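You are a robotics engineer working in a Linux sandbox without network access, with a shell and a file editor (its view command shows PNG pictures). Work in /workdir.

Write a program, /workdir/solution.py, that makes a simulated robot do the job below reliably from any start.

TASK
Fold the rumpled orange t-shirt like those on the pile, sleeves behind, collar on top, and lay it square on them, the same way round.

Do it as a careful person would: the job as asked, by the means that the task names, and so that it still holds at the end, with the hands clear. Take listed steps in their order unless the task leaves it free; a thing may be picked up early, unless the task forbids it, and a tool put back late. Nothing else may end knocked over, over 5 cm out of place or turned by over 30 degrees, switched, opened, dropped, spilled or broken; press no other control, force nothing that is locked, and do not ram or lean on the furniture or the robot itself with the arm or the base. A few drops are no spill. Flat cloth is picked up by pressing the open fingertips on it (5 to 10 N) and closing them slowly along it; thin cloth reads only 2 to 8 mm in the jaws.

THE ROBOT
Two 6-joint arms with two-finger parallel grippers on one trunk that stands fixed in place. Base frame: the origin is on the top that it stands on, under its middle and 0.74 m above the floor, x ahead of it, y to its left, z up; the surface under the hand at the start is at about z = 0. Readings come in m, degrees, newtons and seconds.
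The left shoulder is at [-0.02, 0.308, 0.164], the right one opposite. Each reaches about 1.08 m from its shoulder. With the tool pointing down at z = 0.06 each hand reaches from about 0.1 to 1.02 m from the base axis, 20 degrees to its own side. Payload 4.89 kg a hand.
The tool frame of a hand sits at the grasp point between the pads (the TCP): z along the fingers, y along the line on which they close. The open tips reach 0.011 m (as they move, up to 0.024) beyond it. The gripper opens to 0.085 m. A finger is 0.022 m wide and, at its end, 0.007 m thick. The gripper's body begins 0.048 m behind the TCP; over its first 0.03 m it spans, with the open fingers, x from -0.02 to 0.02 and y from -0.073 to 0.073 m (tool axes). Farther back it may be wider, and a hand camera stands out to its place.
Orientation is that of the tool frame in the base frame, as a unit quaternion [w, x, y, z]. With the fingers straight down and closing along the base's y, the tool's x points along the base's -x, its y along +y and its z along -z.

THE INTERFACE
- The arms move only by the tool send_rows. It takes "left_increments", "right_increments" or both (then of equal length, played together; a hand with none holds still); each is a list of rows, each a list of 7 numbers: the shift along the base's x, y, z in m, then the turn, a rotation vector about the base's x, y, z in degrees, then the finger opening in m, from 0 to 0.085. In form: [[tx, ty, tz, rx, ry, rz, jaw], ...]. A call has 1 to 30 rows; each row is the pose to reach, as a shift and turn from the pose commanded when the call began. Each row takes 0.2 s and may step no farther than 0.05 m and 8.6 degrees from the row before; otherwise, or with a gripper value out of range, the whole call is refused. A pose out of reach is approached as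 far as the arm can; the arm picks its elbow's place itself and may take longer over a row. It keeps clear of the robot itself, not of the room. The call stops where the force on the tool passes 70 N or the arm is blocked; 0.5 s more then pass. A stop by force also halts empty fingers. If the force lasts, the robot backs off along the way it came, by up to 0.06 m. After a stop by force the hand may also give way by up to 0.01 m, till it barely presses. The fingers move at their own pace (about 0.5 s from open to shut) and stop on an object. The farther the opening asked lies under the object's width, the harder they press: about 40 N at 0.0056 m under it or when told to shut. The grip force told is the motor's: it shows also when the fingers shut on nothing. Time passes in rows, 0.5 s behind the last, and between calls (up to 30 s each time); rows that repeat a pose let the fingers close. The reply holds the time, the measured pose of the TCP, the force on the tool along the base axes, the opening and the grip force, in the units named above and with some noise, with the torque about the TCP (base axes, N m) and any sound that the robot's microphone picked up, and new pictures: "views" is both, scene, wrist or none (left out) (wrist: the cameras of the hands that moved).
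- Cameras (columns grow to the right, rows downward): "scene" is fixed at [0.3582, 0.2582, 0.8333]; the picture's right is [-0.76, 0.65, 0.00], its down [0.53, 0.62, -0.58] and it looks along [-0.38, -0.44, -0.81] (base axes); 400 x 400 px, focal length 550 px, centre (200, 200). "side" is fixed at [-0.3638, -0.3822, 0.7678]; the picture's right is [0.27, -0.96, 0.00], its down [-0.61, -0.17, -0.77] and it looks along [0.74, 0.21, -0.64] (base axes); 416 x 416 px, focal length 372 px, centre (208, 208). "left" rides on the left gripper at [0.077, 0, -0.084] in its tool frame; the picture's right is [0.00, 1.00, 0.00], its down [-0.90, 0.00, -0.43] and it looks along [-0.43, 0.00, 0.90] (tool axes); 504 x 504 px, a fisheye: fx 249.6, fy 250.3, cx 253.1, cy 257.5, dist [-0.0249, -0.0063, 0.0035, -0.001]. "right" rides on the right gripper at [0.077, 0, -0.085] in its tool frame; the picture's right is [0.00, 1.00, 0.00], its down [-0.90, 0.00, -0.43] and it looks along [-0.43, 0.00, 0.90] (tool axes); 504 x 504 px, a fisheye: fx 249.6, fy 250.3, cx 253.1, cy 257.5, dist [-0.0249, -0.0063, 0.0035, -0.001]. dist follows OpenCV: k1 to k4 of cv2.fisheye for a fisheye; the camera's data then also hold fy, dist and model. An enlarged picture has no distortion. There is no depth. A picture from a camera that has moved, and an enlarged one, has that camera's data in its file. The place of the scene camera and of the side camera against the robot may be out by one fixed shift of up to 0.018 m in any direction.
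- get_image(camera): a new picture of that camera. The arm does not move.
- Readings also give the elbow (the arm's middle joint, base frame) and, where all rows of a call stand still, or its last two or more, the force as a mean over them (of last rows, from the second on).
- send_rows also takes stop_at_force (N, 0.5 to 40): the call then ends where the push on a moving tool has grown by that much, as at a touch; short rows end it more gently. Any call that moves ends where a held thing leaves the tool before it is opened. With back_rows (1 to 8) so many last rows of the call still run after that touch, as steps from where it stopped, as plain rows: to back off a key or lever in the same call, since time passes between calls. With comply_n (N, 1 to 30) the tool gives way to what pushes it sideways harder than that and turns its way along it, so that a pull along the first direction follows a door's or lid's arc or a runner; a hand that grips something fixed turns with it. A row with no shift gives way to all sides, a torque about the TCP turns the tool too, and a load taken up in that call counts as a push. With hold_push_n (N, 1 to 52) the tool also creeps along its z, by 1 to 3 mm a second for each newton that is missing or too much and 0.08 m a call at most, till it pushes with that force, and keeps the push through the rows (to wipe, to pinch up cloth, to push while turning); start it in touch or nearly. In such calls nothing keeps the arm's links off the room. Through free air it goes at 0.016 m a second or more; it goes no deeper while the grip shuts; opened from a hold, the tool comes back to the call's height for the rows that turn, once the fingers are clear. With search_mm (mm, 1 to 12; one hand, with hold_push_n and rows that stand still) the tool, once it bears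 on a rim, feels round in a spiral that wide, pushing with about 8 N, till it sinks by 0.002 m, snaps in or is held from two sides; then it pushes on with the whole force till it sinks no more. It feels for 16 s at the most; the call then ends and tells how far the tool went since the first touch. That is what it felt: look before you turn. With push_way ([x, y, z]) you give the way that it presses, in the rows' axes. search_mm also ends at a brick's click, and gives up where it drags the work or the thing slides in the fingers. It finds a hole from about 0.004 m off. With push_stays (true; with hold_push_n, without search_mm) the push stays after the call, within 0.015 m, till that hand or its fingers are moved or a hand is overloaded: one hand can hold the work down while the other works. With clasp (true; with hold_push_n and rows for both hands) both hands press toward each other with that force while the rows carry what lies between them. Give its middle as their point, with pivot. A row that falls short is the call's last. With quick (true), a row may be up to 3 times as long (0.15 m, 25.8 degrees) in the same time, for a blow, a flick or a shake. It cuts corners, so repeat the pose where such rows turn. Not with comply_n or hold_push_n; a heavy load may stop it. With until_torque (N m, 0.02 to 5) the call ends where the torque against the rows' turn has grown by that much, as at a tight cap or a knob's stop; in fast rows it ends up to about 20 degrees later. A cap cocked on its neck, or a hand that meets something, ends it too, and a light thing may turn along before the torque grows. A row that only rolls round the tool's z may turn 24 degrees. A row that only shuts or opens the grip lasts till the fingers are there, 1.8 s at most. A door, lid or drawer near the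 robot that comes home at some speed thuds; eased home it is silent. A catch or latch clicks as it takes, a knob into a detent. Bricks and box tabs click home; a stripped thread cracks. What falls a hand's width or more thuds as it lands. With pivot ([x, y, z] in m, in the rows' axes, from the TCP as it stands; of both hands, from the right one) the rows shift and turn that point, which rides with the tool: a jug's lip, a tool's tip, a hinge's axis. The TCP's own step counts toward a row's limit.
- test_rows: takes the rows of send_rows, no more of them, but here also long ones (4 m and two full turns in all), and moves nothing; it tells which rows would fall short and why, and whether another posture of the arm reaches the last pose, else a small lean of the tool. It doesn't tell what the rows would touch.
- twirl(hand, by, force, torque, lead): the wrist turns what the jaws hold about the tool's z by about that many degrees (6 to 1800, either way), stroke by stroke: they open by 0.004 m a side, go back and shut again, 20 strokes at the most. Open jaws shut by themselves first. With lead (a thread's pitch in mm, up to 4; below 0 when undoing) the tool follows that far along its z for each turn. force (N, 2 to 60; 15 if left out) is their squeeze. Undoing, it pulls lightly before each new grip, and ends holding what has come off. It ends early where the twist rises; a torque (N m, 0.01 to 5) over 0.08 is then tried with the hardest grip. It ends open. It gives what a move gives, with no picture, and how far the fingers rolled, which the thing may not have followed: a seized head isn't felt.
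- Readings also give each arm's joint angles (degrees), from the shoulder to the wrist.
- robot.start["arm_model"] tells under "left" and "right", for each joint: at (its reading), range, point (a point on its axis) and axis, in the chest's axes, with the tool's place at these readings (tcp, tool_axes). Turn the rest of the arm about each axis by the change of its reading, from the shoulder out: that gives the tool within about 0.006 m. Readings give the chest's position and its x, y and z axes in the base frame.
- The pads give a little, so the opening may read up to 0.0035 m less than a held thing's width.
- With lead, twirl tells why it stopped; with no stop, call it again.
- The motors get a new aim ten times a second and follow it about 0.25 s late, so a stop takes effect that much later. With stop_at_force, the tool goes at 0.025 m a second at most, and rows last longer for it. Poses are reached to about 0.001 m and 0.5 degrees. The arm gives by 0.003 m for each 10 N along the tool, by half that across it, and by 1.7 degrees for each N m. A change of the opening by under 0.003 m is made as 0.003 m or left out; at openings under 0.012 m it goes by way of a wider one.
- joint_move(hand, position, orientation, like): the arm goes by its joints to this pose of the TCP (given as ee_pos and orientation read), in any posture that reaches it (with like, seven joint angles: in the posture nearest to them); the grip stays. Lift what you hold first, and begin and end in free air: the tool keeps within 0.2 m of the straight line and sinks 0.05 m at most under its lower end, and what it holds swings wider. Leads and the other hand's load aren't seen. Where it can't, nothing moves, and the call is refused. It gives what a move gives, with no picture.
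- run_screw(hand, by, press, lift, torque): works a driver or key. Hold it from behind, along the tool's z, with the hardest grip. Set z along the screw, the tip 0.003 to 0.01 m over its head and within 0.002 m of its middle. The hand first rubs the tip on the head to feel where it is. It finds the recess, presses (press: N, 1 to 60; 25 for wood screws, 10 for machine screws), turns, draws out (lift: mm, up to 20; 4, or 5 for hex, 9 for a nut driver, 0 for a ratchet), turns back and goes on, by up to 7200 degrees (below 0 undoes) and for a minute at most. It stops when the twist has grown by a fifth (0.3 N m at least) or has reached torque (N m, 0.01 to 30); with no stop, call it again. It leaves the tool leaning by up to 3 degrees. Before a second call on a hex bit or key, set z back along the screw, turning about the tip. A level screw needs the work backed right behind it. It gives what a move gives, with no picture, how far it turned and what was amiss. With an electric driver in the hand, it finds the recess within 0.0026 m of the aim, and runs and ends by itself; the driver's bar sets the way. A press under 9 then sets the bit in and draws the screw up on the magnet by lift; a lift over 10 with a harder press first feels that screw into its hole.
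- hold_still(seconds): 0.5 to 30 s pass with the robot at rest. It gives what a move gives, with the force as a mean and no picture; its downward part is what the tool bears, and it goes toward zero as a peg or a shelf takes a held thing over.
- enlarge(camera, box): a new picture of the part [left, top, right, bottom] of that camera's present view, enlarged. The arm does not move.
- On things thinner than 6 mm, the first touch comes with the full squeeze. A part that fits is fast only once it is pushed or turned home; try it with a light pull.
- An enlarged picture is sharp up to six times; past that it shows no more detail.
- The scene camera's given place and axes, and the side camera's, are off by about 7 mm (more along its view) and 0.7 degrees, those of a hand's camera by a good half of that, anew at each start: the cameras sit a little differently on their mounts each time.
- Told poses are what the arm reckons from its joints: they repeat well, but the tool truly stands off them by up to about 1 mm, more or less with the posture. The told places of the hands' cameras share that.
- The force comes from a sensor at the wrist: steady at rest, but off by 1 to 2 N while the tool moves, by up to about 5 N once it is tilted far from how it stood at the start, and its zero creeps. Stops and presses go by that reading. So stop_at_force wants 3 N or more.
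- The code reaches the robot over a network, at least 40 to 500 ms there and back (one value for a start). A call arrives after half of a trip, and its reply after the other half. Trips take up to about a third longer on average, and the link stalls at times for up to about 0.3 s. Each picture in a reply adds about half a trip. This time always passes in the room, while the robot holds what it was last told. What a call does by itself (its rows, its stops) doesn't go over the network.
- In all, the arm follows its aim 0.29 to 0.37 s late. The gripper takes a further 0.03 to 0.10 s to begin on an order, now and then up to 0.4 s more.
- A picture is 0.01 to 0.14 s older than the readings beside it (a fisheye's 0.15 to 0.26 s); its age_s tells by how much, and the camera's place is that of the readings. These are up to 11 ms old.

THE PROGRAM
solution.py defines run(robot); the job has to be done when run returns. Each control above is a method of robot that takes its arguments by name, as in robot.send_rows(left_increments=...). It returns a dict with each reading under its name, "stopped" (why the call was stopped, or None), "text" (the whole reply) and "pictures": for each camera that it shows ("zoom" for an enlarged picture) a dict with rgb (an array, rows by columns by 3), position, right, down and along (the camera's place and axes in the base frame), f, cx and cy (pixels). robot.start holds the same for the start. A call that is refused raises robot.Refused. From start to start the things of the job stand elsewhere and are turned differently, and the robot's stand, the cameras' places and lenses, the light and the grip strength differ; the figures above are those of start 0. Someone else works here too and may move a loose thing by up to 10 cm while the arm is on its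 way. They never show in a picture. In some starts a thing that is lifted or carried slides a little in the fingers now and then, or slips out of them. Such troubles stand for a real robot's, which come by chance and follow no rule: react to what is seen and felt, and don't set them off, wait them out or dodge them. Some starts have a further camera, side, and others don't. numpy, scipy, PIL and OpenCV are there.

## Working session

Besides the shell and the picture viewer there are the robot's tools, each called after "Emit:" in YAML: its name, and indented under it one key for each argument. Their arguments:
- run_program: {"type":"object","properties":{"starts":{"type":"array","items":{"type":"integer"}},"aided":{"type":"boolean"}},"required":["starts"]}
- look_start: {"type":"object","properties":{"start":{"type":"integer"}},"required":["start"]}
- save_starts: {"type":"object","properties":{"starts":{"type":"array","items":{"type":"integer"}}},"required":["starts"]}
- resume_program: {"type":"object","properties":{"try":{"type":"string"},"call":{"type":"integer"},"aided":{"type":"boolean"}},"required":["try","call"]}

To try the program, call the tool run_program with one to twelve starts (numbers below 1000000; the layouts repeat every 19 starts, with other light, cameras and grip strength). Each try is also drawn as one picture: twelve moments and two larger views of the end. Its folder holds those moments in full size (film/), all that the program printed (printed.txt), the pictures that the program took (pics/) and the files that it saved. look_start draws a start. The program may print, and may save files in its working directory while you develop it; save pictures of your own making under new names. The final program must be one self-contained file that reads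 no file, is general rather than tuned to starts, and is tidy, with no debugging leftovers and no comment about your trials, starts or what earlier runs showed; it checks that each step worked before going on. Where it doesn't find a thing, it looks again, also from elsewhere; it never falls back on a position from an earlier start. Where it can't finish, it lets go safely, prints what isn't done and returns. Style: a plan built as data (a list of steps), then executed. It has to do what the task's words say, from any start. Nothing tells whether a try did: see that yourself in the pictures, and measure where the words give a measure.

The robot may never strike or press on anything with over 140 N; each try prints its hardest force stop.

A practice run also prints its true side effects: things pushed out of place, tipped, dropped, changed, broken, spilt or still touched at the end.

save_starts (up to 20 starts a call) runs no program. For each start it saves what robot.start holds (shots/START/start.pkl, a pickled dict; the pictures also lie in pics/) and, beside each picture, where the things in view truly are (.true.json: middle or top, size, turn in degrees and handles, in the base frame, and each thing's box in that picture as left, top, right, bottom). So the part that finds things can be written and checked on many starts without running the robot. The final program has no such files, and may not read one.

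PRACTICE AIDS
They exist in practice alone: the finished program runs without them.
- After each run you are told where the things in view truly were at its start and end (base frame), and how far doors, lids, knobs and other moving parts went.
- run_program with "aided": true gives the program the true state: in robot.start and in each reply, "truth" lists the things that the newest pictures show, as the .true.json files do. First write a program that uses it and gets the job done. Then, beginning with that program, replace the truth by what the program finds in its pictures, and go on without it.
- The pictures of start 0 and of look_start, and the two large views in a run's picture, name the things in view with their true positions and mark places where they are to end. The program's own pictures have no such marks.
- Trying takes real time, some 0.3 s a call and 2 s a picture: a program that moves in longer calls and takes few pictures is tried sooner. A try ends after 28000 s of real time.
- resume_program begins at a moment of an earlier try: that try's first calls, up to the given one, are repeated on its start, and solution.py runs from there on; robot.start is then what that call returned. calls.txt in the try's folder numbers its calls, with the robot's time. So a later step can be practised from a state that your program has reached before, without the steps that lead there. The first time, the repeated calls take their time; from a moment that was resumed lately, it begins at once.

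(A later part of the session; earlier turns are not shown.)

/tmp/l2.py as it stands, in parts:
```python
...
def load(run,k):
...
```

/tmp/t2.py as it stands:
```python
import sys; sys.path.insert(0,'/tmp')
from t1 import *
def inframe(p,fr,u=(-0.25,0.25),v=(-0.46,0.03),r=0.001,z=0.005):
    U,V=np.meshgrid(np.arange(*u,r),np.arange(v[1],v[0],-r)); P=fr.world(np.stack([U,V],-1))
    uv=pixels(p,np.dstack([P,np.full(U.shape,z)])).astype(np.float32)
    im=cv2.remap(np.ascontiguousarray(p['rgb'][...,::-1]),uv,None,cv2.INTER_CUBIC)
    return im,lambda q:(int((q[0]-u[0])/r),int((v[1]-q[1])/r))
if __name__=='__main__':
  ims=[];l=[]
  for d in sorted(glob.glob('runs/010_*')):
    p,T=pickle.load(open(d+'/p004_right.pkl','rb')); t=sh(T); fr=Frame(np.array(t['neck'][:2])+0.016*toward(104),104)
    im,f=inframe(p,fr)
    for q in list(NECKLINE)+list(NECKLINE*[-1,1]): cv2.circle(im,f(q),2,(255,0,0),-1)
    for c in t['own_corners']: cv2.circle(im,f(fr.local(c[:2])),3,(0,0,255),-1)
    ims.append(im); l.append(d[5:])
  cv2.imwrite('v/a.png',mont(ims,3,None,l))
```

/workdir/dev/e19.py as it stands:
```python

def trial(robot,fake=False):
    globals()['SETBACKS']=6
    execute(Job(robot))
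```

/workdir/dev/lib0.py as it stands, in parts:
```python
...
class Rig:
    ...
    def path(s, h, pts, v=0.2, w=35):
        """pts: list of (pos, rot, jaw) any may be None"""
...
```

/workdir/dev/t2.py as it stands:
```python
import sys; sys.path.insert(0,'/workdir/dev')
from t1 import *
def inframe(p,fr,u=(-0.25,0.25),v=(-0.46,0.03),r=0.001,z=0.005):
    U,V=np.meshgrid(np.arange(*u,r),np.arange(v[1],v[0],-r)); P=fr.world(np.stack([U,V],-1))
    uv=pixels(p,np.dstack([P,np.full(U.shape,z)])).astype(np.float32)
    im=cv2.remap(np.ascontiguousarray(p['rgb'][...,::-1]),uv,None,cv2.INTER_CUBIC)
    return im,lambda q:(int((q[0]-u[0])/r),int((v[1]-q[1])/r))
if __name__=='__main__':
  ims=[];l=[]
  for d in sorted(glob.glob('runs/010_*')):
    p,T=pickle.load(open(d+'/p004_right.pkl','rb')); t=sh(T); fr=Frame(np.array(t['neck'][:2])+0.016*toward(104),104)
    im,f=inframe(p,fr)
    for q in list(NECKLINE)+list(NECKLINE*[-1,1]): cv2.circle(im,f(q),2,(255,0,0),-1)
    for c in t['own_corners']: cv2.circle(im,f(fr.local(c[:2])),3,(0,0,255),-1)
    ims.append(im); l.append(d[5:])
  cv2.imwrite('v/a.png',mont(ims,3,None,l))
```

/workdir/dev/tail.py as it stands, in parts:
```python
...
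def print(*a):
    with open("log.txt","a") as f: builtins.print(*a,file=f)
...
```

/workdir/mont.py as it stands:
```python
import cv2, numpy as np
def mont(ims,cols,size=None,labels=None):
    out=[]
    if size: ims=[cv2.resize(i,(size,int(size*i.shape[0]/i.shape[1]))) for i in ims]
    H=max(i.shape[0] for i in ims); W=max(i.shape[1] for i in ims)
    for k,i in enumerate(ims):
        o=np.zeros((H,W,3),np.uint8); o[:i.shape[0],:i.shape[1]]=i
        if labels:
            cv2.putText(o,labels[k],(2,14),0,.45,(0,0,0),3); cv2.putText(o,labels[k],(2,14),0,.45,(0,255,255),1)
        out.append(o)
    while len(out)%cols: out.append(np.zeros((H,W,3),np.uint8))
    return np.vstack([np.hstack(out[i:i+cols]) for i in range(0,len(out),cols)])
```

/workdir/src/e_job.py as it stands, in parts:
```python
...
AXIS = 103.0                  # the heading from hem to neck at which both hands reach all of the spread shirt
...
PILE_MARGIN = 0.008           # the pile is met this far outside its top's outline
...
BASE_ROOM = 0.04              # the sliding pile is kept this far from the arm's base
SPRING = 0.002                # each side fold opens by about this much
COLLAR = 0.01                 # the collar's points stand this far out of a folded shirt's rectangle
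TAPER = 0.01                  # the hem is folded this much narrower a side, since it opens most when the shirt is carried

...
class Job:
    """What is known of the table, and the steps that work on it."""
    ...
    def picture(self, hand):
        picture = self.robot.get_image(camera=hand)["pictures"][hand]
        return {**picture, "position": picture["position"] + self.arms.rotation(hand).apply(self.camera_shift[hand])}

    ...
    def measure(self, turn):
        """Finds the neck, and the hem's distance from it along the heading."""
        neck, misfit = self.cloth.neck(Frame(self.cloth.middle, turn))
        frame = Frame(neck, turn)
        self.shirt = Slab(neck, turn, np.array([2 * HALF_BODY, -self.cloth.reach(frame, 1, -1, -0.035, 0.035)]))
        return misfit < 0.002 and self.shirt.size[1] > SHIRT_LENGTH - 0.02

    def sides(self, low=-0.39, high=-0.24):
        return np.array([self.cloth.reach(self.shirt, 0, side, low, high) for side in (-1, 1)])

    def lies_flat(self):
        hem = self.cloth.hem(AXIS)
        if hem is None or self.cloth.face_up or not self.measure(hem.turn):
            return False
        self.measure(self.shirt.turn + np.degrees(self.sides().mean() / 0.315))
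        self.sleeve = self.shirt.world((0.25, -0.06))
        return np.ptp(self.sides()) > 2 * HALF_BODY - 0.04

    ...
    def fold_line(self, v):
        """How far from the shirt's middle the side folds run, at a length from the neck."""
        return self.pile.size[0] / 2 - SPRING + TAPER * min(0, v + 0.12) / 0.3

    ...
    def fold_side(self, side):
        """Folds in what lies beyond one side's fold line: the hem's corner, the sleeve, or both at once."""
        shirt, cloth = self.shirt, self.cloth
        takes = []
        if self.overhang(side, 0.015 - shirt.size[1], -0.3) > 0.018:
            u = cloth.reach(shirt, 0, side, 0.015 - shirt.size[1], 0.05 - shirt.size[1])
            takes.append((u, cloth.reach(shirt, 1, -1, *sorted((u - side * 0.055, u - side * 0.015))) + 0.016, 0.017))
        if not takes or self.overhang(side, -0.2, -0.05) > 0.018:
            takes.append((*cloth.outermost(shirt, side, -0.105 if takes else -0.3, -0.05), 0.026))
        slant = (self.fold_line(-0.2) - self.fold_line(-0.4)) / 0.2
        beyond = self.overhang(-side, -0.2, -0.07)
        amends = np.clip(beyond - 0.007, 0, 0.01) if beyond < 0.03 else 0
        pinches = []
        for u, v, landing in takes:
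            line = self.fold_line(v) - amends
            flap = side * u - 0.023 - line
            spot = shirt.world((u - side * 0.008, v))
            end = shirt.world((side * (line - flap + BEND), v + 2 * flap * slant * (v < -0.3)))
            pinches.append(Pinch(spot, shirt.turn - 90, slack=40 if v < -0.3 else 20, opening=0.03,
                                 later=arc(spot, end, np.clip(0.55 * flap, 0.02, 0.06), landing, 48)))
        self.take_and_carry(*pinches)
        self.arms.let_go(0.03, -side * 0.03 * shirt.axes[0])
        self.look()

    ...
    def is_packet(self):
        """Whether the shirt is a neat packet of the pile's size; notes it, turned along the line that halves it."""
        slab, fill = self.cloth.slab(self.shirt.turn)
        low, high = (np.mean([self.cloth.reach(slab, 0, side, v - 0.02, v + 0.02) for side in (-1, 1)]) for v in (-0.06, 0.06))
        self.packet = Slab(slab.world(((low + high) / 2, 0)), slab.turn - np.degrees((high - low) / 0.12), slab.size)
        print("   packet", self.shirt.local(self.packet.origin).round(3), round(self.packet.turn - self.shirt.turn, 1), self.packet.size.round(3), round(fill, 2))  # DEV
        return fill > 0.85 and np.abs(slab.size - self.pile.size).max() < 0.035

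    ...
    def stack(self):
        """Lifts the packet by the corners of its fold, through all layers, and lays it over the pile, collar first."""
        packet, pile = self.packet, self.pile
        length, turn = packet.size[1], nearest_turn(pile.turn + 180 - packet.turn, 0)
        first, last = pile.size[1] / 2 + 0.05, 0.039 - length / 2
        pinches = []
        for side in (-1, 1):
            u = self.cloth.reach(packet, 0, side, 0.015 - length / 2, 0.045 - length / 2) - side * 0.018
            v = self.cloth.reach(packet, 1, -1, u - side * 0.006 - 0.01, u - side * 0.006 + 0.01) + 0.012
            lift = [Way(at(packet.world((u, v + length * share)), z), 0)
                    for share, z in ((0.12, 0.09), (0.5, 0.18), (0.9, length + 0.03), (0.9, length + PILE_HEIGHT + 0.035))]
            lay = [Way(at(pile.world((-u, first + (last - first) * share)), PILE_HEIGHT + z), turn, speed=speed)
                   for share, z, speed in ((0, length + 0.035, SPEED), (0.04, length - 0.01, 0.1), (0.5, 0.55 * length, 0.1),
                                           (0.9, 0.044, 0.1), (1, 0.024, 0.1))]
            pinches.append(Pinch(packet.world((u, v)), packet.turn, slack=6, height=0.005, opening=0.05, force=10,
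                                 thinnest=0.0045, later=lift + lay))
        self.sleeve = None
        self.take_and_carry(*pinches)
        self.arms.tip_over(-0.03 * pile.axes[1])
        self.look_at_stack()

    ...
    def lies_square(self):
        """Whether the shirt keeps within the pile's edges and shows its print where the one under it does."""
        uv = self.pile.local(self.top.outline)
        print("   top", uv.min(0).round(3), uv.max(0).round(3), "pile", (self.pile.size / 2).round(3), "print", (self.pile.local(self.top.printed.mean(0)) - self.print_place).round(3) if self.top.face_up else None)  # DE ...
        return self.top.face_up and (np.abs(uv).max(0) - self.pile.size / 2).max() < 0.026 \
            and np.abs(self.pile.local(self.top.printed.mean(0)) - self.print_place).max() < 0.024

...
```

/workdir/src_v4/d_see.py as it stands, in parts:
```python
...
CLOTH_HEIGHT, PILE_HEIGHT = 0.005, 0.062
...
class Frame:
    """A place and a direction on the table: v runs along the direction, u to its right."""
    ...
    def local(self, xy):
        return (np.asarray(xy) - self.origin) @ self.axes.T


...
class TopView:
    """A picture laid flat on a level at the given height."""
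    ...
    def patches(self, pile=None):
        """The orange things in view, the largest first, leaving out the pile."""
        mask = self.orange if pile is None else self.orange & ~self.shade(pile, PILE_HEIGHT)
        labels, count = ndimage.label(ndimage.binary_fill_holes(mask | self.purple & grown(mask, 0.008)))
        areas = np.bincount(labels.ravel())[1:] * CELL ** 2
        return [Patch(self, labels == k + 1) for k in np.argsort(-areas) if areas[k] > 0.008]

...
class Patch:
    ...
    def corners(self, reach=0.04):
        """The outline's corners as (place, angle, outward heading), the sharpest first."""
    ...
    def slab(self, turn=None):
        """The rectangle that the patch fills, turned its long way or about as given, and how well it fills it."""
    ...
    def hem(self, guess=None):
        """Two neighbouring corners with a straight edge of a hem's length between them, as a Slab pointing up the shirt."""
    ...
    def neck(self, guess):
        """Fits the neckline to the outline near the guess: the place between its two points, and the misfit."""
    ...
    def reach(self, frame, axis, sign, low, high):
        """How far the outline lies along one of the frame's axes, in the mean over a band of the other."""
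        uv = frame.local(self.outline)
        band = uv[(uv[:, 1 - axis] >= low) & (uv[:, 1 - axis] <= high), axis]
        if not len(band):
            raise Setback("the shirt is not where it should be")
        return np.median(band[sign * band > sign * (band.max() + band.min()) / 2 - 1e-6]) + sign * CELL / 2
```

View /workdir/v/a.png

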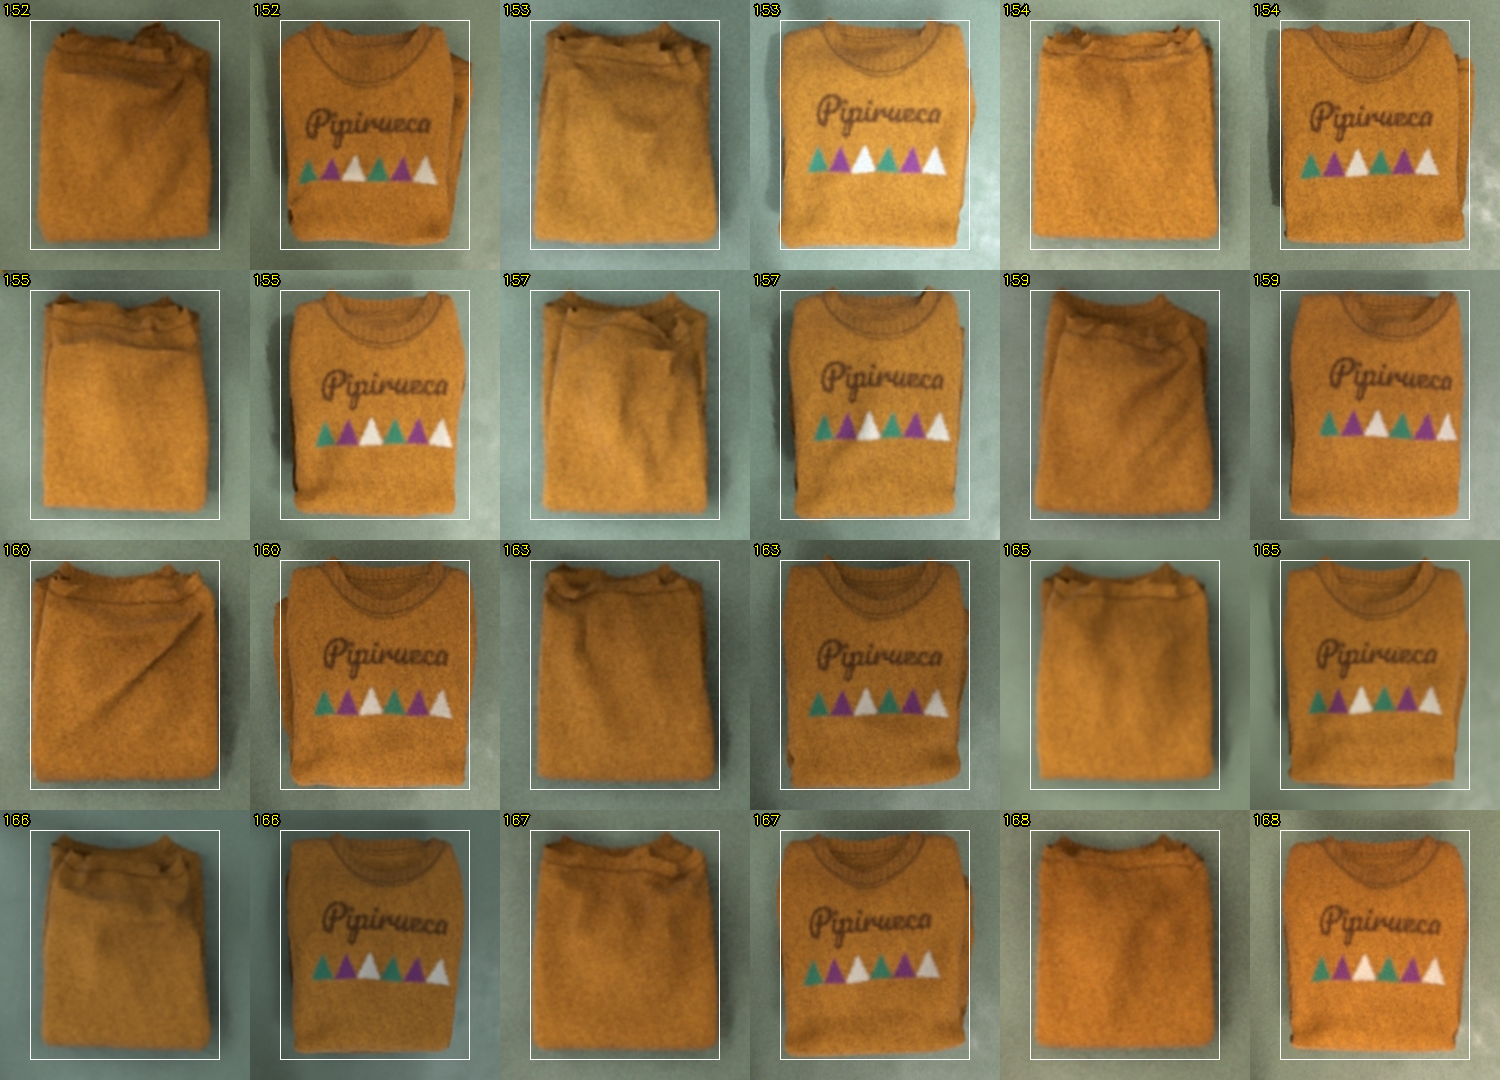

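```bash
cd /workdir; for d in runs/035_*; do echo "$d $(grep -m2 '   reaches' $d/log.txt | tail -1)"; echo "            first: $(grep -m1 '   reaches' $d/log.txt)"; done; cat st.py
```

```text
runs/035_start152    reaches [[67, 72, 75, 77, 78, 77, 76, 76, 76], [77, 84, 87, 89, 89, 88, 86, 87, 87]] line 0.086 length 0.438
            first:    reaches [[61, 71, 76, 81, 83, 83, 83, 84, 86]] line 0.086 length 0.437
runs/035_start153    reaches [[63, 71, 76, 79, 81, 81, 81, 82, 79], [84, 86, 89, 91, 92, 92, 90, 91, 92]] line 0.086 length 0.431
            first:    reaches [[67, 71, 76, 83, 86, 89, 89, 90, 92]] line 0.086 length 0.433
runs/035_start154    reaches [[89, 91, 91, 92, 92, 92, 88, 87, 85], [73, 76, 78, 81, 83, 83, 83, 85, 87]] line 0.086 length 0.435
            first:    reaches [[83, 86, 88, 90, 92, 90, 90, 90, 90]] line 0.086 length 0.432
runs/035_start155    reaches [[87, 89, 89, 89, 88, 86, 85, 83, 81], [55, 58, 69, 71, 72, 73, 75, 78, 81]] line 0.085 length 0.433
            first:    reaches [[69, 73, 82, 86, 86, 85, 85, 85, 86]] line 0.085 length 0.430
runs/035_start157    reaches [[56, 63, 69, 73, 75, 77, 78, 79, 79], [77, 81, 86, 88, 86, 85, 84, 85, 86]] line 0.086 length 0.430
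            first:    reaches [[58, 68, 76, 80, 82, 83, 83, 85, 86]] line 0.086 length 0.432
runs/035_start159    reaches [[51, 60, 66, 71, 74, 76, 76, 74, 71], [86, 85, 87, 90, 90, 91, 90, 91, 96]] line 0.085 length 0.427
            first:    reaches [[71, 73, 80, 86, 89, 91, 91, 94, 99]] line 0.085 length 0.428
runs/035_start160    reaches [[72, 79, 82, 86, 89, 91, 91, 92, 90], [87, 90, 92, 93, 91, 88, 86, 86, 87]] line 0.087 length 0.439
            first:    reaches [[84, 89, 92, 94, 94, 91, 89, 89, 89]] line 0.087 length 0.438
runs/035_start163    reaches [[74, 78, 81, 82, 82, 82, 81, 80, 77], [74, 77, 84, 89, 90, 90, 88, 89, 90]] line 0.086 length 0.439
            first:    reaches [[70, 74, 83, 89, 91, 91, 89, 90, 91]] line 0.086 length 0.436
runs/035_start165    reaches [[67, 72, 75, 77, 78, 78, 78, 79, 79], [89, 92, 92, 91, 90, 89, 87, 88, 91]] line 0.085 length 0.428
            first:    reaches [[82, 87, 89, 89, 89, 88, 87, 87, 88]] line 0.085 length 0.433
runs/035_start166    reaches [[66, 70, 72, 74, 76, 77, 77, 77, 74], [67, 73, 80, 84, 86, 86, 84, 85, 85]] line 0.084 length 0.425
            first:    reaches [[66, 72, 80, 85, 88, 89, 88, 89, 89]] line 0.084 length 0.424
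runs/035_start167    reaches [[72, 76, 80, 81, 78, 76, 76, 75, 73], [96, 97, 97, 98, 98, 97, 94, 93, 92]] line 0.086 length 0.432
            first:    reaches [[89, 91, 94, 95, 96, 95, 92, 92, 91]] line 0.086 length 0.433
runs/035_start168    reaches [[63, 68, 70, 74, 76, 77, 78, 78, 76], [95, 96, 95, 96, 95, 93, 90, 90, 92]] line 0.084 length 0.435
            first:    reaches [[87, 89, 90, 92, 93, 92, 90, 90, 92]] line 0.084 length 0.431
"""st.py RUN steps [starts] [r]: the picture that ends each of these steps (MARK numbers), in the shirt's frame"""
import sys,re; sys.path.insert(0,'/workdir/dev')
from t2 import *
only=sys.argv[3].split(',') if len(sys.argv)>3 and sys.argv[3] else None; r=float(sys.argv[4]) if len(sys.argv)>4 else 0.0013
ds=[d for q in sys.argv[1].split(',') for d in sorted(glob.glob(f'runs/{q}_*')) if not only or d.split('start')[1] in only]
ims=[];l=[]; steps=sys.argv[2].split(',')
for d in ds:
    L=open(d+'/log.txt').read().split('\n'); pic=None; at_={}
    for x in L:
        m=re.match(r'#\d+ pic (\d+)',x)
        if m: pic=int(m.group(1))
        m=re.match(r'MARK (\d+)',x)
        if m: at_[m.group(1)]=pic
    for s in steps:
        if s not in at_: continue
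        p,T=pickle.load(open(f'{d}/p{at_[s]:03d}_right.pkl','rb')); st=pickle.load(open(f'{d}/state_{s}.pkl','rb'))[1]['shirt'][1]
        w=0.26 if '3' in steps else 0.145
        im,f=inframe(p,Frame(st['origin'],st['turn']),(-w,w),(-0.45,0.03),r,0.008)
        ims.append(im); l.append(d[14:]+' '+s)
cv2.imwrite('v/a.png',mont(ims,max(1,int(1600//ims[0].shape[1])),None,l))
```

```bash
cd /workdir; cp -r src src_v5; cat dev/t1.py | head -30; cat > /tmp/c.py <<'E'
import sys,re; sys.path.insert(0,'/workdir/dev')
from t2 import *
class R: pass
p,T=pickle.load(open('runs/035_start159/p047_right.pkl','rb'))
c=TopView(p,CLOTH_HEIGHT).patches()[0]; j=Job.__new__(Job); j.cloth=c
h=c.hem(AXIS); print(h, c.face_up, [(a.round(3),int(b)) for a,b,_ in c.corners(0.03)])
if h: print(j.measure(h.turn), c.neck(Frame(c.middle,h.turn)), j.shirt, j.sides(), j.lies_flat())
for d in sorted(glob.glob('runs/035_*'))+sorted(glob.glob('runs/029_*')):
    L=open(d+'/log.txt').read().split('\n'); pic=None; b=None
    for x in L:
        m=re.match(r'#\d+ pic (\d+)',x)
        if m: pic=int(m.group(1))
        if x.startswith('   top') and b is None: b=pic
    if b is None: continue
    p,T=pickle.load(open(f'{d}/p{b:03d}_right.pkl','rb'))
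    q=min(TopView(p,0.077).patches(),key=lambda q:np.linalg.norm(q.middle-p['position'][:2])); fr,fill=q.slab(0)
    uv=fr.local(q.outline)
    print(d[5:],fr.size.round(3),round(fill,2),'sides',[round((s*uv[:,0]).max()-s*q.reach(fr,0,s,-0.08,0.08),3) for s in (-1,1)],'ends',[round((s*uv[:,1]).max()-s*q.reach(fr,1,s,-0.07,0.07),3) for s in (-1,1)])
E
python3 /tmp/c.py
```

```text
import sys,glob,os,time,pickle,json; sys.path[:0]=['/workdir/dev','/workdir']
from mont import mont
exec(''.join(open(f).read() for f in sorted(glob.glob('/workdir/src/[a-d]_*.py'))))
np.set_printoptions(precision=3,suppress=True)
def sh(T): return [t for t in T if t['name']=='orange t-shirt'][0]
def draw(view,patch=None,pts=(),box=(-0.02,0.68,-0.62,0.1),k=1.0):
    im=view.rgb[...,::-1].clip(0,255).astype(np.uint8).copy()
    f=lambda p:tuple(int(v) for v in (((np.asarray(p)-GRID[0,0])/CELL+0.5)*k)[::-1])
    im=cv2.resize(im,None,fx=k,fy=k)
    if patch is not None:
        for p in patch.outline[::3]: im[f(p)[::-1]]=(255,255,255)
    for p in pts: cv2.circle(im,f(p),2,(255,0,0),-1)
    a,b=f([box[0],box[2]]),f([box[1],box[3]]); return im[a[1]:b[1],a[0]:b[0]]
if __name__=='__main__':
  for n in range(19):
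    s=pickle.load(open(f'shots/{n}/start.pkl','rb')); t=time.time()
    vr,vl=TopView(s['pictures']['right'],0),TopView(s['pictures']['left'],0); W=vr.wall()
    print(n,'wall %.3f %.3f'%(W,vl.wall()),'clear %.3f %.3f'%(vl.clear_until(W-0.38,W-0.22),vl.clear_until(W-0.2,W-0.04)),'t %.1f'%(time.time()-t))
  ims=[];l=[]
  for d in sorted(glob.glob('runs/01[01]_*')):
    p,T=pickle.load(open(d+'/p001_right.pkl','rb')); t=max([t for t in T if 'folded' in t['name']],key=lambda t:t['centre'][2])
    v=TopView(p,PILE_HEIGHT); F=[q.folded() for q in v.patches()]; pile=[f for f in F if f][0]
    print(d,len(F),pile.origin-t['centre'][:2],'%.1f'%(pile.turn-t['yaw']-90),pile.size,'wall %.3f'%TopView(p,0).wall())
    for k in (3,4):
        f=d+'/p00%d_right.pkl'%k
        if not os.path.exists(f): continue
        p,T=pickle.load(open(f,'rb')); t=sh(T); v=TopView(p,CLOTH_HEIGHT); q=v.patches(pile)[0]; h=q.hem(105 if '010' in d or k==3 else -66); pts=[]
        if h:
            pts=list(h.world([(-h.size[0]/2,0),(h.size[0]/2,0)])); C=np.array(t['own_corners'])[:2,:2]
            print('   hem',k,'%.3f %.0f'%(h.size[0],h.turn),[h.local(c) for c in C],q.whole,q.face_up,'area %.3f'%q.area)Traceback (most recent call last):
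  File "/tmp/c.py", line 5, in <module>
    c=TopView(p,CLOTH_HEIGHT).patches()[0]; j=Job.__new__(Job); j.cloth=c
                                              ^^^
NameError: name 'Job' is not defined
```

```bash
cd /workdir; sed -i 's/^class R: pass/exec(open("src\/e_job.py").read())/' /tmp/c.py; python3 /tmp/c.py
```

```text
Slab(origin=array([ 0.377, -0.446]), turn=104.93141717813755, size=array([0.279, 0.   ])) False [(array([ 0.242, -0.482]), 118), (array([ 0.204, -0.056]), 127), (array([ 0.494, -0.114]), 127), (array([ 0.512, -0.41 ]), 131), (array([ 0.292, -0.032]), 139), (array([ 0.104, -0.176]), 139), (array([ 0.14, -0.25]), 149)]
False (array([ 0.248, -0.04 ]), np.float64(0.002097333991798754)) Slab(origin=array([ 0.248, -0.04 ]), turn=104.93141717813755, size=array([0.322, 0.428])) [-0.141  0.173] False
035_start152 [0.187 0.213] 0.92 sides [np.float64(0.006), np.float64(0.008)] ends [np.float64(0.002), np.float64(0.008)]
035_start153 [0.188 0.221] 0.96 sides [np.float64(0.004), np.float64(0.007)] ends [np.float64(0.003), np.float64(0.008)]
035_start154 [0.192 0.215] 0.95 sides [np.float64(0.002), np.float64(0.004)] ends [np.float64(0.0), np.float64(0.008)]
035_start155 [0.172 0.218] 0.94 sides [np.float64(0.001), np.float64(0.009)] ends [np.float64(0.002), np.float64(0.008)]
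035_start157 [0.172 0.222] 0.94 sides [np.float64(0.002), np.float64(0.006)] ends [np.float64(0.003), np.float64(0.006)]
035_start159 [0.172 0.223] 0.96 sides [np.float64(0.001), np.float64(0.003)] ends [np.float64(0.002), np.float64(0.004)]
035_start160 [0.197 0.221] 0.94 sides [np.float64(0.003), np.float64(0.003)] ends [np.float64(0.001), np.float64(0.007)]
035_start163 [0.18  0.222] 0.96 sides [np.float64(0.003), np.float64(0.005)] ends [np.float64(0.001), np.float64(0.008)]
035_start165 [0.181 0.221] 0.94 sides [np.float64(0.003), np.float64(0.004)] ends [np.float64(0.001), np.float64(0.009)]
035_start166 [0.172 0.212] 0.95 sides [np.float64(0.002), np.float64(0.003)] ends [np.float64(0.001), np.float64(0.004)]
035_start167 [0.191 0.217] 0.95 sides [np.float64(0.003), np.float64(0.003)] ends [np.float64(0.002), np.float64(0.005)]
035_start168 [0.181 0.211] 0.96 sides [np.float64(0.002), np.float64(0.003)] ends [np.float64(0.001), np.float64(0.005)]
029_start114 [0.178 0.218] 0.91 sides [np.float64(0.003), np.float64(0.017)] ends [np.float64(0.004), np.float64(0.01)]
029_start115 [0.189 0.213] 0.93 sides [np.float64(0.005), np.float64(0.008)] ends [np.float64(0.001), np.float64(0.009)]
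029_start116 [0.199 0.217] 0.93 sides [np.float64(0.006), np.float64(0.005)] ends [np.float64(0.001), np.float64(0.01)]
029_start117 [0.18  0.224] 0.93 sides [np.float64(0.006), np.float64(0.005)] ends [np.float64(0.001), np.float64(0.008)]
029_start118 [0.178 0.219] 0.93 sides [np.float64(0.007), np.float64(0.007)] ends [np.float64(0.001), np.float64(0.008)]
029_start119 [0.183 0.215] 0.93 sides [np.float64(0.002), np.float64(0.006)] ends [np.float64(0.001), np.float64(0.01)]
029_start120 [0.176 0.217] 0.94 sides [np.float64(0.003), np.float64(0.003)] ends [np.float64(0.001), np.float64(0.008)]
029_start121 [0.188 0.226] 0.92 sides [np.float64(0.003), np.float64(0.008)] ends [np.float64(0.008), np.float64(0.005)]
029_start122 [0.206 0.221] 0.92 sides [np.float64(0.008), np.float64(0.007)] ends [np.float64(0.001), np.float64(0.008)]
029_start123 [0.183 0.221] 0.93 sides [np.float64(0.004), np.float64(0.011)] ends [np.float64(0.002), np.float64(0.009)]
029_start124 [0.19  0.228] 0.89 sides [np.float64(0.008), np.float64(0.002)] ends [np.float64(0.002), np.float64(0.014)]
029_start125 [0.19  0.237] 0.93 sides [np.float64(0.005), np.float64(0.008)] ends [np.float64(0.002), np.float64(0.006)]
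```

```bash
cd /workdir; python3 - <<'E'
p='src/e_job.py'; s=open(p).read()
def rep(a,b):
    global s
    assert s.count(a)==1,(a,s.count(a)); s=s.replace(a,b)
rep('''SPRING = 0.002                # each side fold opens by about this much
''','''DRIFT = -0.004                # the side folds settle about this far to the right of where they are made
''')
rep('''DRIFT = -0.004                # the side folds settle about this far to the right of where they are made
''','''DRIFT = 0.004                 # both side folds settle about this much farther from the robot than they are made
''')
rep('TAPER = 0.01                  #','TAPER = 0.016                 #')
rep('return self.pile.size[0] / 2 - SPRING + TAPER * min(0, v + 0.12) / 0.3','return self.pile.size[0] / 2 + TAPER * min(0, v + 0.12) / 0.3')
rep('amends = np.clip(beyond - 0.007, 0, 0.01) if beyond < 0.03 else 0','amends = np.clip(beyond - 0.005, 0, 0.01) if beyond < 0.03 else 0')
rep('line = self.fold_line(v) - amends','line = self.fold_line(v) - amends - side * DRIFT')
rep('np.abs(slab.size - self.pile.size).max() < 0.035','np.abs(slab.size - self.pile.size - PILE_MARGIN).max() < 0.027')
rep('0.039 - length / 2','0.034 - length / 2')
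rep('''        """Whether the shirt keeps within the pile's edges and shows its print where the one under it does."""
        uv = self.pile.local(self.top.outline)
''','''        """Whether the shirt keeps to the pile's edges, has nothing sticking out, and shows its print where it should."""
        uv = self.pile.local(self.top.outline)
        bulge = max((side * uv[:, axis]).max() - side * self.top.reach(self.pile, axis, side, -0.07, 0.07)
                    for axis in (0, 1) for side in (-1, 1))
''')
rep('''(np.abs(uv).max(0) - self.pile.size / 2).max() < 0.026 \\
            and np.abs(self.pile.local(self.top.printed.mean(0)) - self.print_place).max() < 0.024''','''bulge < 0.022 and (np.abs(uv).max(0) - self.pile.size / 2).max() < 0.028 \\
            and np.abs(self.pile.local(self.top.printed.mean(0)) - self.print_place).max() < 0.032''')
rep('''"pile", (self.pile.size / 2).round(3), "print"''','''"bulge %.3f" % bulge, "pile", (self.pile.size / 2).round(3), "print"''')
open(p,'w').write(s)
E
grep -n "SPRING" src/*; cat /tmp/all.sh; sed -i "s/globals()\['SETBACKS'\]=6/globals()['SETBACKS']=12/" dev/e19.py; ./mk.sh e19; bash /tmp/all.sh 2>&1 | tail -30
```

```text
cd /workdir; for g in "0 1 2 3 4" "5 6 7 8 9" "10 11 12 13 14" "15 16 17 18"; do python3 /tmp/f.py $g > "/tmp/o_${g// /_}" & done; wait; cat /tmp/o_0* /tmp/o_5* /tmp/o_10* /tmp/o_15* | grep '^==\|clearance\|Error\|Setback\|Refused\|False$' | grep -v 'clearance -0.00[0-4]' | cut -c1-130
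== 0 t=232
== 1 t=229
== 2 t=229
== 3 t=233
== 4 t=232
== 5 t=235
== 6 t=231
== 7 t=237
== 8 t=230
== 9 t=234
== 10 t=232
== 11 t=240
== 12 t=235
== 13 t=229
== 14 t=231
== 15 t=228
== 16 t=227
== 17 t=230
== 18 t=232
```

Emit:
run_program:
  starts: [171,172,173,174,175,176,177,178,179,180,181,182]

```text
start 171: the program ran to its end; ended at 294 s after 111 calls; force stops 0; side effects: none; picture: runs/036_start171/film.png
truly, at the start (base frame, m): orange t-shirt middle [0.213, -0.163, 0.026], its own corners (two of the hem, then the upper outer ends) [[0.222, -0.146, 0.001], [0.16, -0.172, 0.001], [0.122, -0.189, 0.005], [0.295, -0.107, 0.001]], the middle of its top edge [0.099, -0.148, 0.001], 24% lying open; yellow plug middle [0.164, 0.022, 0.008], turned -90.0 degrees; yellow plug middle [0.164, 0.13, 0.008], turned -90.0 degrees; wiring chart middle [0.497, 0.38, 0.133], turned -90.0 degrees
truly, at the end (base frame, m): orange t-shirt middle [0.12, -0.692, 0.077], its own corners (two of the hem, then the upper outer ends) [[0.208, -0.637, 0.07], [0.178, -0.751, 0.078], [0.151, -0.766, 0.078], [0.144, -0.683, 0.079]], the middle of its top edge [0.233, -0.727, 0.061], 29% lying open; folded orange t-shirt middle [0.123, -0.687, 0.052], turned -106.0 degrees; folded orange t-shirt middle [0.132, -0.694, 0.031], turned -105.0 degrees; folded orange t-shirt middle [0.128, -0.692, 0.01], turned -105.0 degrees; yellow plug middle [0.164, 0.13, 0.008], turned -90.0 degrees; white plug middle [0.166, 0.174, 0.008], turned -90.0 degrees; yellow plug middle [0.164, 0.022, 0.008], turned -90.0 degrees; yellow lead middle [0.13, 0.076, 0.003]; wiring chart middle [0.497, 0.38, 0.133], turned -90.0 degrees; white plug middle [0.166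, 0.282, 0.008], turned -90.0 degrees; white lead middle [0.13, 0.229, 0.003]

start 172: the program ran to its end; ended at 263 s after 100 calls; force stops 0; side effects: none; picture: runs/036_start172/film.png
truly, at the start (base frame, m): orange t-shirt middle [0.15, -0.148, 0.026], its own corners (two of the hem, then the upper outer ends) [[0.162, -0.133, 0.001], [0.096, -0.146, 0.001], [0.055, -0.154, 0.005], [0.241, -0.11, 0.001]], the middle of its top edge [0.041, -0.109, 0.001], 24% lying open; yellow plug middle [0.164, 0.022, 0.008], turned -90.0 degrees
truly, at the end (base frame, m): orange t-shirt middle [0.144, -0.63, 0.077], its own corners (two of the hem, then the upper outer ends) [[0.203, -0.552, 0.076], [0.239, -0.659, 0.067], [0.203, -0.683, 0.086], [0.165, -0.597, 0.078]], the middle of its top edge [0.258, -0.609, 0.064], 28% lying open; folded orange t-shirt middle [0.151, -0.623, 0.052], turned -79.0 degrees; folded orange t-shirt middle [0.163, -0.617, 0.031], turned -78.0 degrees; folded orange t-shirt middle [0.16, -0.615, 0.01], turned -78.0 degrees; yellow plug middle [0.164, 0.13, 0.008], turned -90.0 degrees; white plug middle [0.166, 0.174, 0.008], turned -90.0 degrees; yellow plug middle [0.164, 0.022, 0.008], turned -90.0 degrees; yellow lead middle [0.13, 0.076, 0.003]; wiring chart middle [0.497, 0.38, 0.133], turned -90.0 degrees; white plug middle [0.166, 0.282, 0.008], turned -90.0 degrees; white lead middle [0.13, 0.229, 0.003]

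start 173: the program ran to its end; ended at 245 s after 104 calls; force stops 0; side effects: none; picture: runs/036_start173/film.png
truly, at the start (base frame, m): orange t-shirt middle [0.255, -0.073, 0.026], its own corners (two of the hem, then the upper outer ends) [[0.261, -0.056, 0.001], [0.204, -0.091, 0.001], [0.169, -0.113, 0.005], [0.327, -0.006, 0.001]], the middle of its top edge [0.14, -0.076, 0.001], 24% lying open; yellow plug middle [0.214, 0.072, 0.008], turned -90.0 degrees; folded orange t-shirt middle [0.147, -0.652, 0.052], turned -75.0 degrees
truly, at the end (base frame, m): orange t-shirt middle [0.135, -0.651, 0.076], its own corners (two of the hem, then the upper outer ends) [[0.203, -0.589, 0.072], [0.223, -0.669, 0.074], [0.177, -0.683, 0.073], [0.14, -0.606, 0.078]], the middle of its top edge [0.239, -0.607, 0.064], 28% lying open; folded orange t-shirt middle [0.144, -0.649, 0.052], turned -74.0 degrees; yellow plug middle [0.214, 0.072, 0.008], turned -90.0 degrees; yellow plug middle [0.214, 0.18, 0.008], turned -90.0 degrees; folded orange t-shirt middle [0.155, -0.646, 0.031], turned -73.0 degrees; white plug middle [0.216, 0.224, 0.008], turned -90.0 degrees; yellow lead middle [0.18, 0.126, 0.003]; folded orange t-shirt middle [0.151, -0.644, 0.01], turned -75.0 degrees; white lead middle [0.18, 0.279, 0.003]; white plug middle [0.216, 0.332, 0.008], turned -90.0 degrees; wiring chart middle [0.547, 0.43, 0.133], turned -90.0 degrees

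start 174: the program ran to its end; ended at 230 s after 100 calls; force stops 0; side effects: none; picture: runs/036_start174/film.png
truly, at the start (base frame, m): orange t-shirt middle [0.122, -0.167, 0.026], its own corners (two of the hem, then the upper outer ends) [[0.125, -0.148, 0.001], [0.076, -0.193, 0.001], [0.045, -0.222, 0.005], [0.18, -0.087, 0.001]], the middle of its top edge [0.01, -0.191, 0.001], 24% lying open; yellow plug middle [0.164, -0.028, 0.008], turned -90.0 degrees; yellow plug middle [0.164, 0.08, 0.008], turned -90.0 degrees; white plug middle [0.167, 0.124, 0.008], turned -90.0 degrees; yellow lead middle [0.13, 0.026, 0.003]
truly, at the end (base frame, m): orange t-shirt middle [0.165, -0.744, 0.078], its own corners (two of the hem, then the upper outer ends) [[0.253, -0.723, 0.068], [0.224, -0.79, 0.071], [0.205, -0.819, 0.069], [0.211, -0.753, 0.079]], the middle of its top edge [0.276, -0.762, 0.064], 27% lying open; folded orange t-shirt middle [0.171, -0.746, 0.052], turned -103.0 degrees; folded orange t-shirt middle [0.18, -0.754, 0.031], turned -103.0 degrees; folded orange t-shirt middle [0.177, -0.753, 0.01], turned -103.0 degrees; wiring chart middle [0.497, 0.33, 0.133], turned -90.0 degrees; white plug middle [0.167, 0.124, 0.008], turned -90.0 degrees; yellow plug middle [0.164, 0.08, 0.008], turned -90.0 degrees; white plug middle [0.167, 0.232, 0.008], turned -90.0 degrees; white lead middle [0.13, 0.179, 0.003]; yellow plug middle [0.164, -0.028, 0.008], turned -90.0 degrees; yellow lead middle [0.13, 0.026, 0.003]

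start 175: the program ran to its end; ended at 825 s after 329 calls; force stops 0; side effects: none; picture: runs/036_start175/film.png
truly, at the start (base frame, m): orange t-shirt middle [0.215, -0.12, 0.026], its own corners (two of the hem, then the upper outer ends) [[0.223, -0.103, 0.001], [0.164, -0.135, 0.001], [0.127, -0.155, 0.005], [0.292, -0.057, 0.001]], the middle of its top edge [0.1, -0.116, 0.001], 24% lying open; yellow plug middle [0.164, 0.022, 0.008], turned -90.0 degrees
truly, at the end (base frame, m): orange t-shirt middle [0.106, -0.697, 0.077], its own corners (two of the hem, then the upper outer ends) [[0.168, -0.648, 0.07], [0.17, -0.723, 0.073], [0.165, -0.745, 0.072], [0.12, -0.639, 0.084]], the middle of its top edge [0.226, -0.696, 0.061], 28% lying open; folded orange t-shirt middle [0.124, -0.692, 0.031], turned -89.0 degrees; folded orange t-shirt middle [0.121, -0.692, 0.01], turned -89.0 degrees; yellow plug middle [0.164, 0.13, 0.008], turned -90.0 degrees; white plug middle [0.167, 0.174, 0.008], turned -90.0 degrees; yellow plug middle [0.164, 0.022, 0.008], turned -90.0 degrees; yellow lead middle [0.13, 0.076, 0.003]; wiring chart middle [0.497, 0.38, 0.133], turned -90.0 degrees; white plug middle [0.167, 0.282, 0.008], turned -90.0 degrees; white lead middle [0.13, 0.229, 0.003]

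start 176: the program ran to its end; ended at 289 s after 98 calls; force stops 0; side effects: none; picture: runs/036_start176/film.png
truly, at the start (base frame, m): orange t-shirt middle [0.124, -0.205, 0.026], its own corners (two of the hem, then the upper outer ends) [[0.137, -0.191, 0.001], [0.07, -0.2, 0.001], [0.029, -0.205, 0.005], [0.217, -0.173, 0.001]], the middle of its top edge [0.018, -0.16, 0.001], 24% lying open; yellow plug middle [0.164, 0.022, 0.008], turned -90.0 degrees; yellow plug middle [0.164, 0.13, 0.008], turned -90.0 degrees
truly, at the end (base frame, m): orange t-shirt middle [0.097, -0.65, 0.077], its own corners (two of the hem, then the upper outer ends) [[0.177, -0.641, 0.069], [0.146, -0.697, 0.067], [0.14, -0.72, 0.076], [0.121, -0.624, 0.078]], the middle of its top edge [0.214, -0.676, 0.057], 27% lying open; folded orange t-shirt middle [0.098, -0.652, 0.052], turned -104.0 degrees; yellow plug middle [0.164, 0.13, 0.008], turned -90.0 degrees; folded orange t-shirt middle [0.107, -0.661, 0.031], turned -103.0 degrees; white plug middle [0.166, 0.174, 0.008], turned -90.0 degrees; yellow plug middle [0.164, 0.022, 0.008], turned -90.0 degrees; folded orange t-shirt middle [0.105, -0.66, 0.01], turned -104.0 degrees; wiring chart middle [0.497, 0.38, 0.133], turned -90.0 degrees; yellow lead middle [0.13, 0.076, 0.003]; white plug middle [0.166, 0.282, 0.008], turned -90.0 degrees; white lead middle [0.13, 0.229, 0.003]

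start 177: the program ran to its end; ended at 255 s after 104 calls; force stops 0; side effects: none; picture: runs/036_start177/film.png
truly, at the start (base frame, m): orange t-shirt middle [0.264, -0.112, 0.026], its own corners (two of the hem, then the upper outer ends) [[0.265, -0.093, 0.001], [0.221, -0.143, 0.001], [0.193, -0.175, 0.005], [0.314, -0.027, 0.001]], the middle of its top edge [0.154, -0.147, 0.001], 24% lying open; yellow plug middle [0.214, 0.072, 0.008], turned -90.0 degrees; folded orange t-shirt middle [0.121, -0.662, 0.052], turned -83.0 degrees; yellow plug middle [0.214, 0.18, 0.008], turned -90.0 degrees; folded orange t-shirt middle [0.133, -0.657, 0.031], turned -82.0 degrees; yellow lead middle [0.18, 0.126, 0.003]; white plug middle [0.216, 0.224, 0.008], turned -90.0 degrees; folded orange t-shirt middle [0.127, -0.654, 0.01], turned -84.0 degrees
truly, at the end (base frame, m): orange t-shirt middle [0.114, -0.669, 0.077], its own corners (two of the hem, then the upper outer ends) [[0.179, -0.609, 0.072], [0.203, -0.709, 0.068], [0.148, -0.712, 0.077], [0.126, -0.649, 0.07]], the middle of its top edge [0.227, -0.635, 0.064], 28% lying open; yellow plug middle [0.214, 0.072, 0.008], turned -90.0 degrees; yellow plug middle [0.214, 0.18, 0.008], turned -90.0 degrees; white plug middle [0.216, 0.224, 0.008], turned -90.0 degrees; folded orange t-shirt middle [0.122, -0.669, 0.052], turned -83.0 degrees; folded orange t-shirt middle [0.135, -0.662, 0.031], turned -82.0 degrees; yellow lead middle [0.18, 0.126, 0.003]; folded orange t-shirt middle [0.131, -0.662, 0.01], turned -83.0 degrees; white lead middle [0.18, 0.279, 0.003]; white plug middle [0.216, 0.332, 0.008], turned -90.0 degrees; wiring chart middle [0.547, 0.43,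 0.133], turned -90.0 degrees

start 178: the program ran to its end; ended at 275 s after 97 calls; force stops 0; side effects: none; picture: runs/036_start178/film.png
truly, at the start (base frame, m): orange t-shirt middle [0.217, -0.18, 0.026], its own corners (two of the hem, then the upper outer ends) [[0.227, -0.164, 0.001], [0.164, -0.186, 0.001], [0.124, -0.2, 0.005], [0.302, -0.13, 0.001]], the middle of its top edge [0.104, -0.158, 0.001], 23% lying open; yellow plug middle [0.164, 0.022, 0.008], turned -90.0 degrees
truly, at the end (base frame, m): orange t-shirt middle [0.054, -0.637, 0.077], its own corners (two of the hem, then the upper outer ends) [[0.141, -0.594, 0.065], [0.151, -0.682, 0.068], [0.099, -0.685, 0.079], [0.06, -0.599, 0.087]], the middle of its top edge [0.165, -0.62, 0.064], 27% lying open; yellow plug middle [0.164, 0.13, 0.008], turned -90.0 degrees; white plug middle [0.166, 0.174, 0.008], turned -90.0 degrees; yellow plug middle [0.164, 0.022, 0.008], turned -90.0 degrees; yellow lead middle [0.13, 0.076, 0.003]; folded orange t-shirt middle [0.062, -0.637, 0.052], turned -89.0 degrees; wiring chart middle [0.497, 0.38, 0.133], turned -90.0 degrees; folded orange t-shirt middle [0.075, -0.637, 0.031], turned -88.0 degrees; white plug middle [0.166, 0.282, 0.008], turned -90.0 degrees; white lead middle [0.13, 0.229, 0.003]; folded orange t-shirt middle [0.073, -0.637, 0.01], turned -89.0 degrees

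start 179: the program ran to its end; ended at 505 s after 201 calls; force stops 0; side effects: none; picture: runs/036_start179/film.png
truly, at the start (base frame, m): orange t-shirt middle [0.249, -0.133, 0.026], its own corners (two of the hem, then the upper outer ends) [[0.262, -0.12, 0.001], [0.195, -0.127, 0.001], [0.154, -0.132, 0.005], [0.343, -0.103, 0.001]], the middle of its top edge [0.144, -0.086, 0.001], 24% lying open; folded orange t-shirt middle [0.169, -0.613, 0.052], turned -80.0 degrees; folded orange t-shirt middle [0.181, -0.608, 0.031], turned -79.0 degrees; folded orange t-shirt middle [0.175, -0.604, 0.01], turned -81.0 degrees
truly, at the end (base frame, m): orange t-shirt middle [0.166, -0.617, 0.076], its own corners (two of the hem, then the upper outer ends) [[0.234, -0.574, 0.074], [0.257, -0.652, 0.068], [0.228, -0.661, 0.081], [0.195, -0.587, 0.067]], the middle of its top edge [0.276, -0.588, 0.064], 28% lying open; folded orange t-shirt middle [0.172, -0.617, 0.052], turned -78.0 degrees; folded orange t-shirt middle [0.183, -0.608, 0.031], turned -78.0 degrees; yellow plug middle [0.214, 0.072, 0.008], turned -90.0 degrees; yellow plug middle [0.214, 0.18, 0.008], turned -90.0 degrees; white plug middle [0.217, 0.224, 0.008], turned -90.0 degrees; folded orange t-shirt middle [0.179, -0.606, 0.01], turned -79.0 degrees; yellow lead middle [0.18, 0.126, 0.003]; white lead middle [0.18, 0.279, 0.003]; white plug middle [0.217, 0.332, 0.008], turned -90.0 degrees; wiring chart middle [0.547, 0.43, 0.133], turned -90.0 degrees

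start 180: the program ran to its end; ended at 266 s after 104 calls; force stops 0; side effects: none; picture: runs/036_start180/film.png
truly, at the start (base frame, m): orange t-shirt middle [0.103, -0.155, 0.026], its own corners (two of the hem, then the upper outer ends) [[0.109, -0.137, 0.001], [0.053, -0.174, 0.001], [0.017, -0.197, 0.005], [0.173, -0.086, 0.001]], the middle of its top edge [-0.012, -0.16, 0.001], 24% lying open; yellow plug middle [0.164, -0.028, 0.008], turned -90.0 degrees; yellow plug middle [0.164, 0.08, 0.008], turned -90.0 degrees; white plug middle [0.166, 0.124, 0.008], turned -90.0 degrees; yellow lead middle [0.13, 0.026, 0.003]; folded orange t-shirt middle [0.116, -0.72, 0.052], turned -80.0 degrees; folded orange t-shirt middle [0.129, -0.715, 0.031], turned -79.0 degrees
truly, at the end (base frame, m): orange t-shirt middle [0.109, -0.719, 0.077], its own corners (two of the hem, then the upper outer ends) [[0.175, -0.659, 0.066], [0.198, -0.761, 0.069], [0.151, -0.773, 0.073], [0.116, -0.674, 0.086]], the middle of its top edge [0.225, -0.7, 0.064], 28% lying open; folded orange t-shirt middle [0.115, -0.716, 0.052], turned -80.0 degrees; folded orange t-shirt middle [0.127, -0.71, 0.031], turned -80.0 degrees; folded orange t-shirt middle [0.124, -0.709, 0.01], turned -81.0 degrees; wiring chart middle [0.497, 0.33, 0.133], turned -90.0 degrees; white plug middle [0.166, 0.124, 0.008], turned -90.0 degrees; yellow plug middle [0.164, 0.08, 0.008], turned -90.0 degrees; white plug middle [0.166, 0.232, 0.008], turned -90.0 degrees; white lead middle [0.13, 0.179, 0.003]; yellow plug middle [0.164, -0.028, 0.008], turned -90.0 degrees; yellow lead middle [0.13, 0.026, 0.003]

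start 181: the program ran to its end; ended at 267 s after 103 calls; force stops 0; side effects: none; picture: runs/036_start181/film.png
truly, at the start (base frame, m): orange t-shirt middle [0.171, -0.208, 0.026], its own corners (two of the hem, then the upper outer ends) [[0.182, -0.193, 0.001], [0.118, -0.211, 0.001], [0.077, -0.222, 0.005], [0.26, -0.164, 0.001]], the middle of its top edge [0.06, -0.178, 0.001], 24% lying open; yellow plug middle [0.164, 0.022, 0.008], turned -90.0 degrees; yellow plug middle [0.164, 0.13, 0.008], turned -90.0 degrees; yellow lead middle [0.13, 0.076, 0.003]
truly, at the end (base frame, m): orange t-shirt middle [0.072, -0.669, 0.076], its own corners (two of the hem, then the upper outer ends) [[0.131, -0.604, 0.073], [0.144, -0.683, 0.084], [0.136, -0.693, 0.071], [0.076, -0.646, 0.082]], the middle of its top edge [0.177, -0.629, 0.064], 27% lying open; yellow plug middle [0.164, 0.13, 0.008], turned -90.0 degrees; folded orange t-shirt middle [0.08, -0.671, 0.052], turned -70.0 degrees; white plug middle [0.166, 0.174, 0.008], turned -90.0 degrees; folded orange t-shirt middle [0.09, -0.67, 0.031], turned -69.0 degrees; yellow plug middle [0.164, 0.022, 0.008], turned -90.0 degrees; yellow lead middle [0.13, 0.076, 0.003]; folded orange t-shirt middle [0.086, -0.67, 0.01], turned -69.0 degrees; wiring chart middle [0.497, 0.38, 0.133], turned -90.0 degrees; white plug middle [0.166, 0.282, 0.008], turned -90.0 degrees; white lead middle [0.13, 0.229, 0.003]

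start 182: the program ran to its end; ended at 251 s after 98 calls; force stops 0; side effects: none; picture: runs/036_start182/film.png
truly, at the start (base frame, m): orange t-shirt middle [0.182, -0.215, 0.026], its own corners (two of the hem, then the upper outer ends) [[0.188, -0.197, 0.001], [0.131, -0.233, 0.001], [0.096, -0.256, 0.005], [0.253, -0.147, 0.001]], the middle of its top edge [0.067, -0.219, 0.001], 24% lying open; yellow plug middle [0.164, 0.022, 0.008], turned -90.0 degrees; yellow plug middle [0.164, 0.13, 0.008], turned -90.0 degrees; wiring chart middle [0.497, 0.38, 0.133], turned -90.0 degrees; white plug middle [0.167, 0.174, 0.008], turned -90.0 degrees; yellow lead middle [0.13, 0.076, 0.003]
truly, at the end (base frame, m): orange t-shirt middle [0.065, -0.654, 0.076], its own corners (two of the hem, then the upper outer ends) [[0.132, -0.591, 0.07], [0.176, -0.681, 0.068], [0.139, -0.702, 0.08], [0.077, -0.61, 0.089]], the middle of its top edge [0.161, -0.59, 0.064], 28% lying open; yellow plug middle [0.164, 0.13, 0.008], turned -90.0 degrees; white plug middle [0.167, 0.174, 0.008], turned -90.0 degrees; yellow plug middle [0.164, 0.022, 0.008], turned -90.0 degrees; folded orange t-shirt middle [0.078, -0.652, 0.052], turned -68.0 degrees; folded orange t-shirt middle [0.087, -0.652, 0.031], turned -67.0 degrees; yellow lead middle [0.13, 0.076, 0.003]; wiring chart middle [0.497, 0.38, 0.133], turned -90.0 degrees; white plug middle [0.167, 0.282, 0.008], turned -90.0 degrees; folded orange t-shirt middle [0.084, -0.65, 0.01], turned -68.0 degrees; white lead middle [0.13, 0.229, 0.003]
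```

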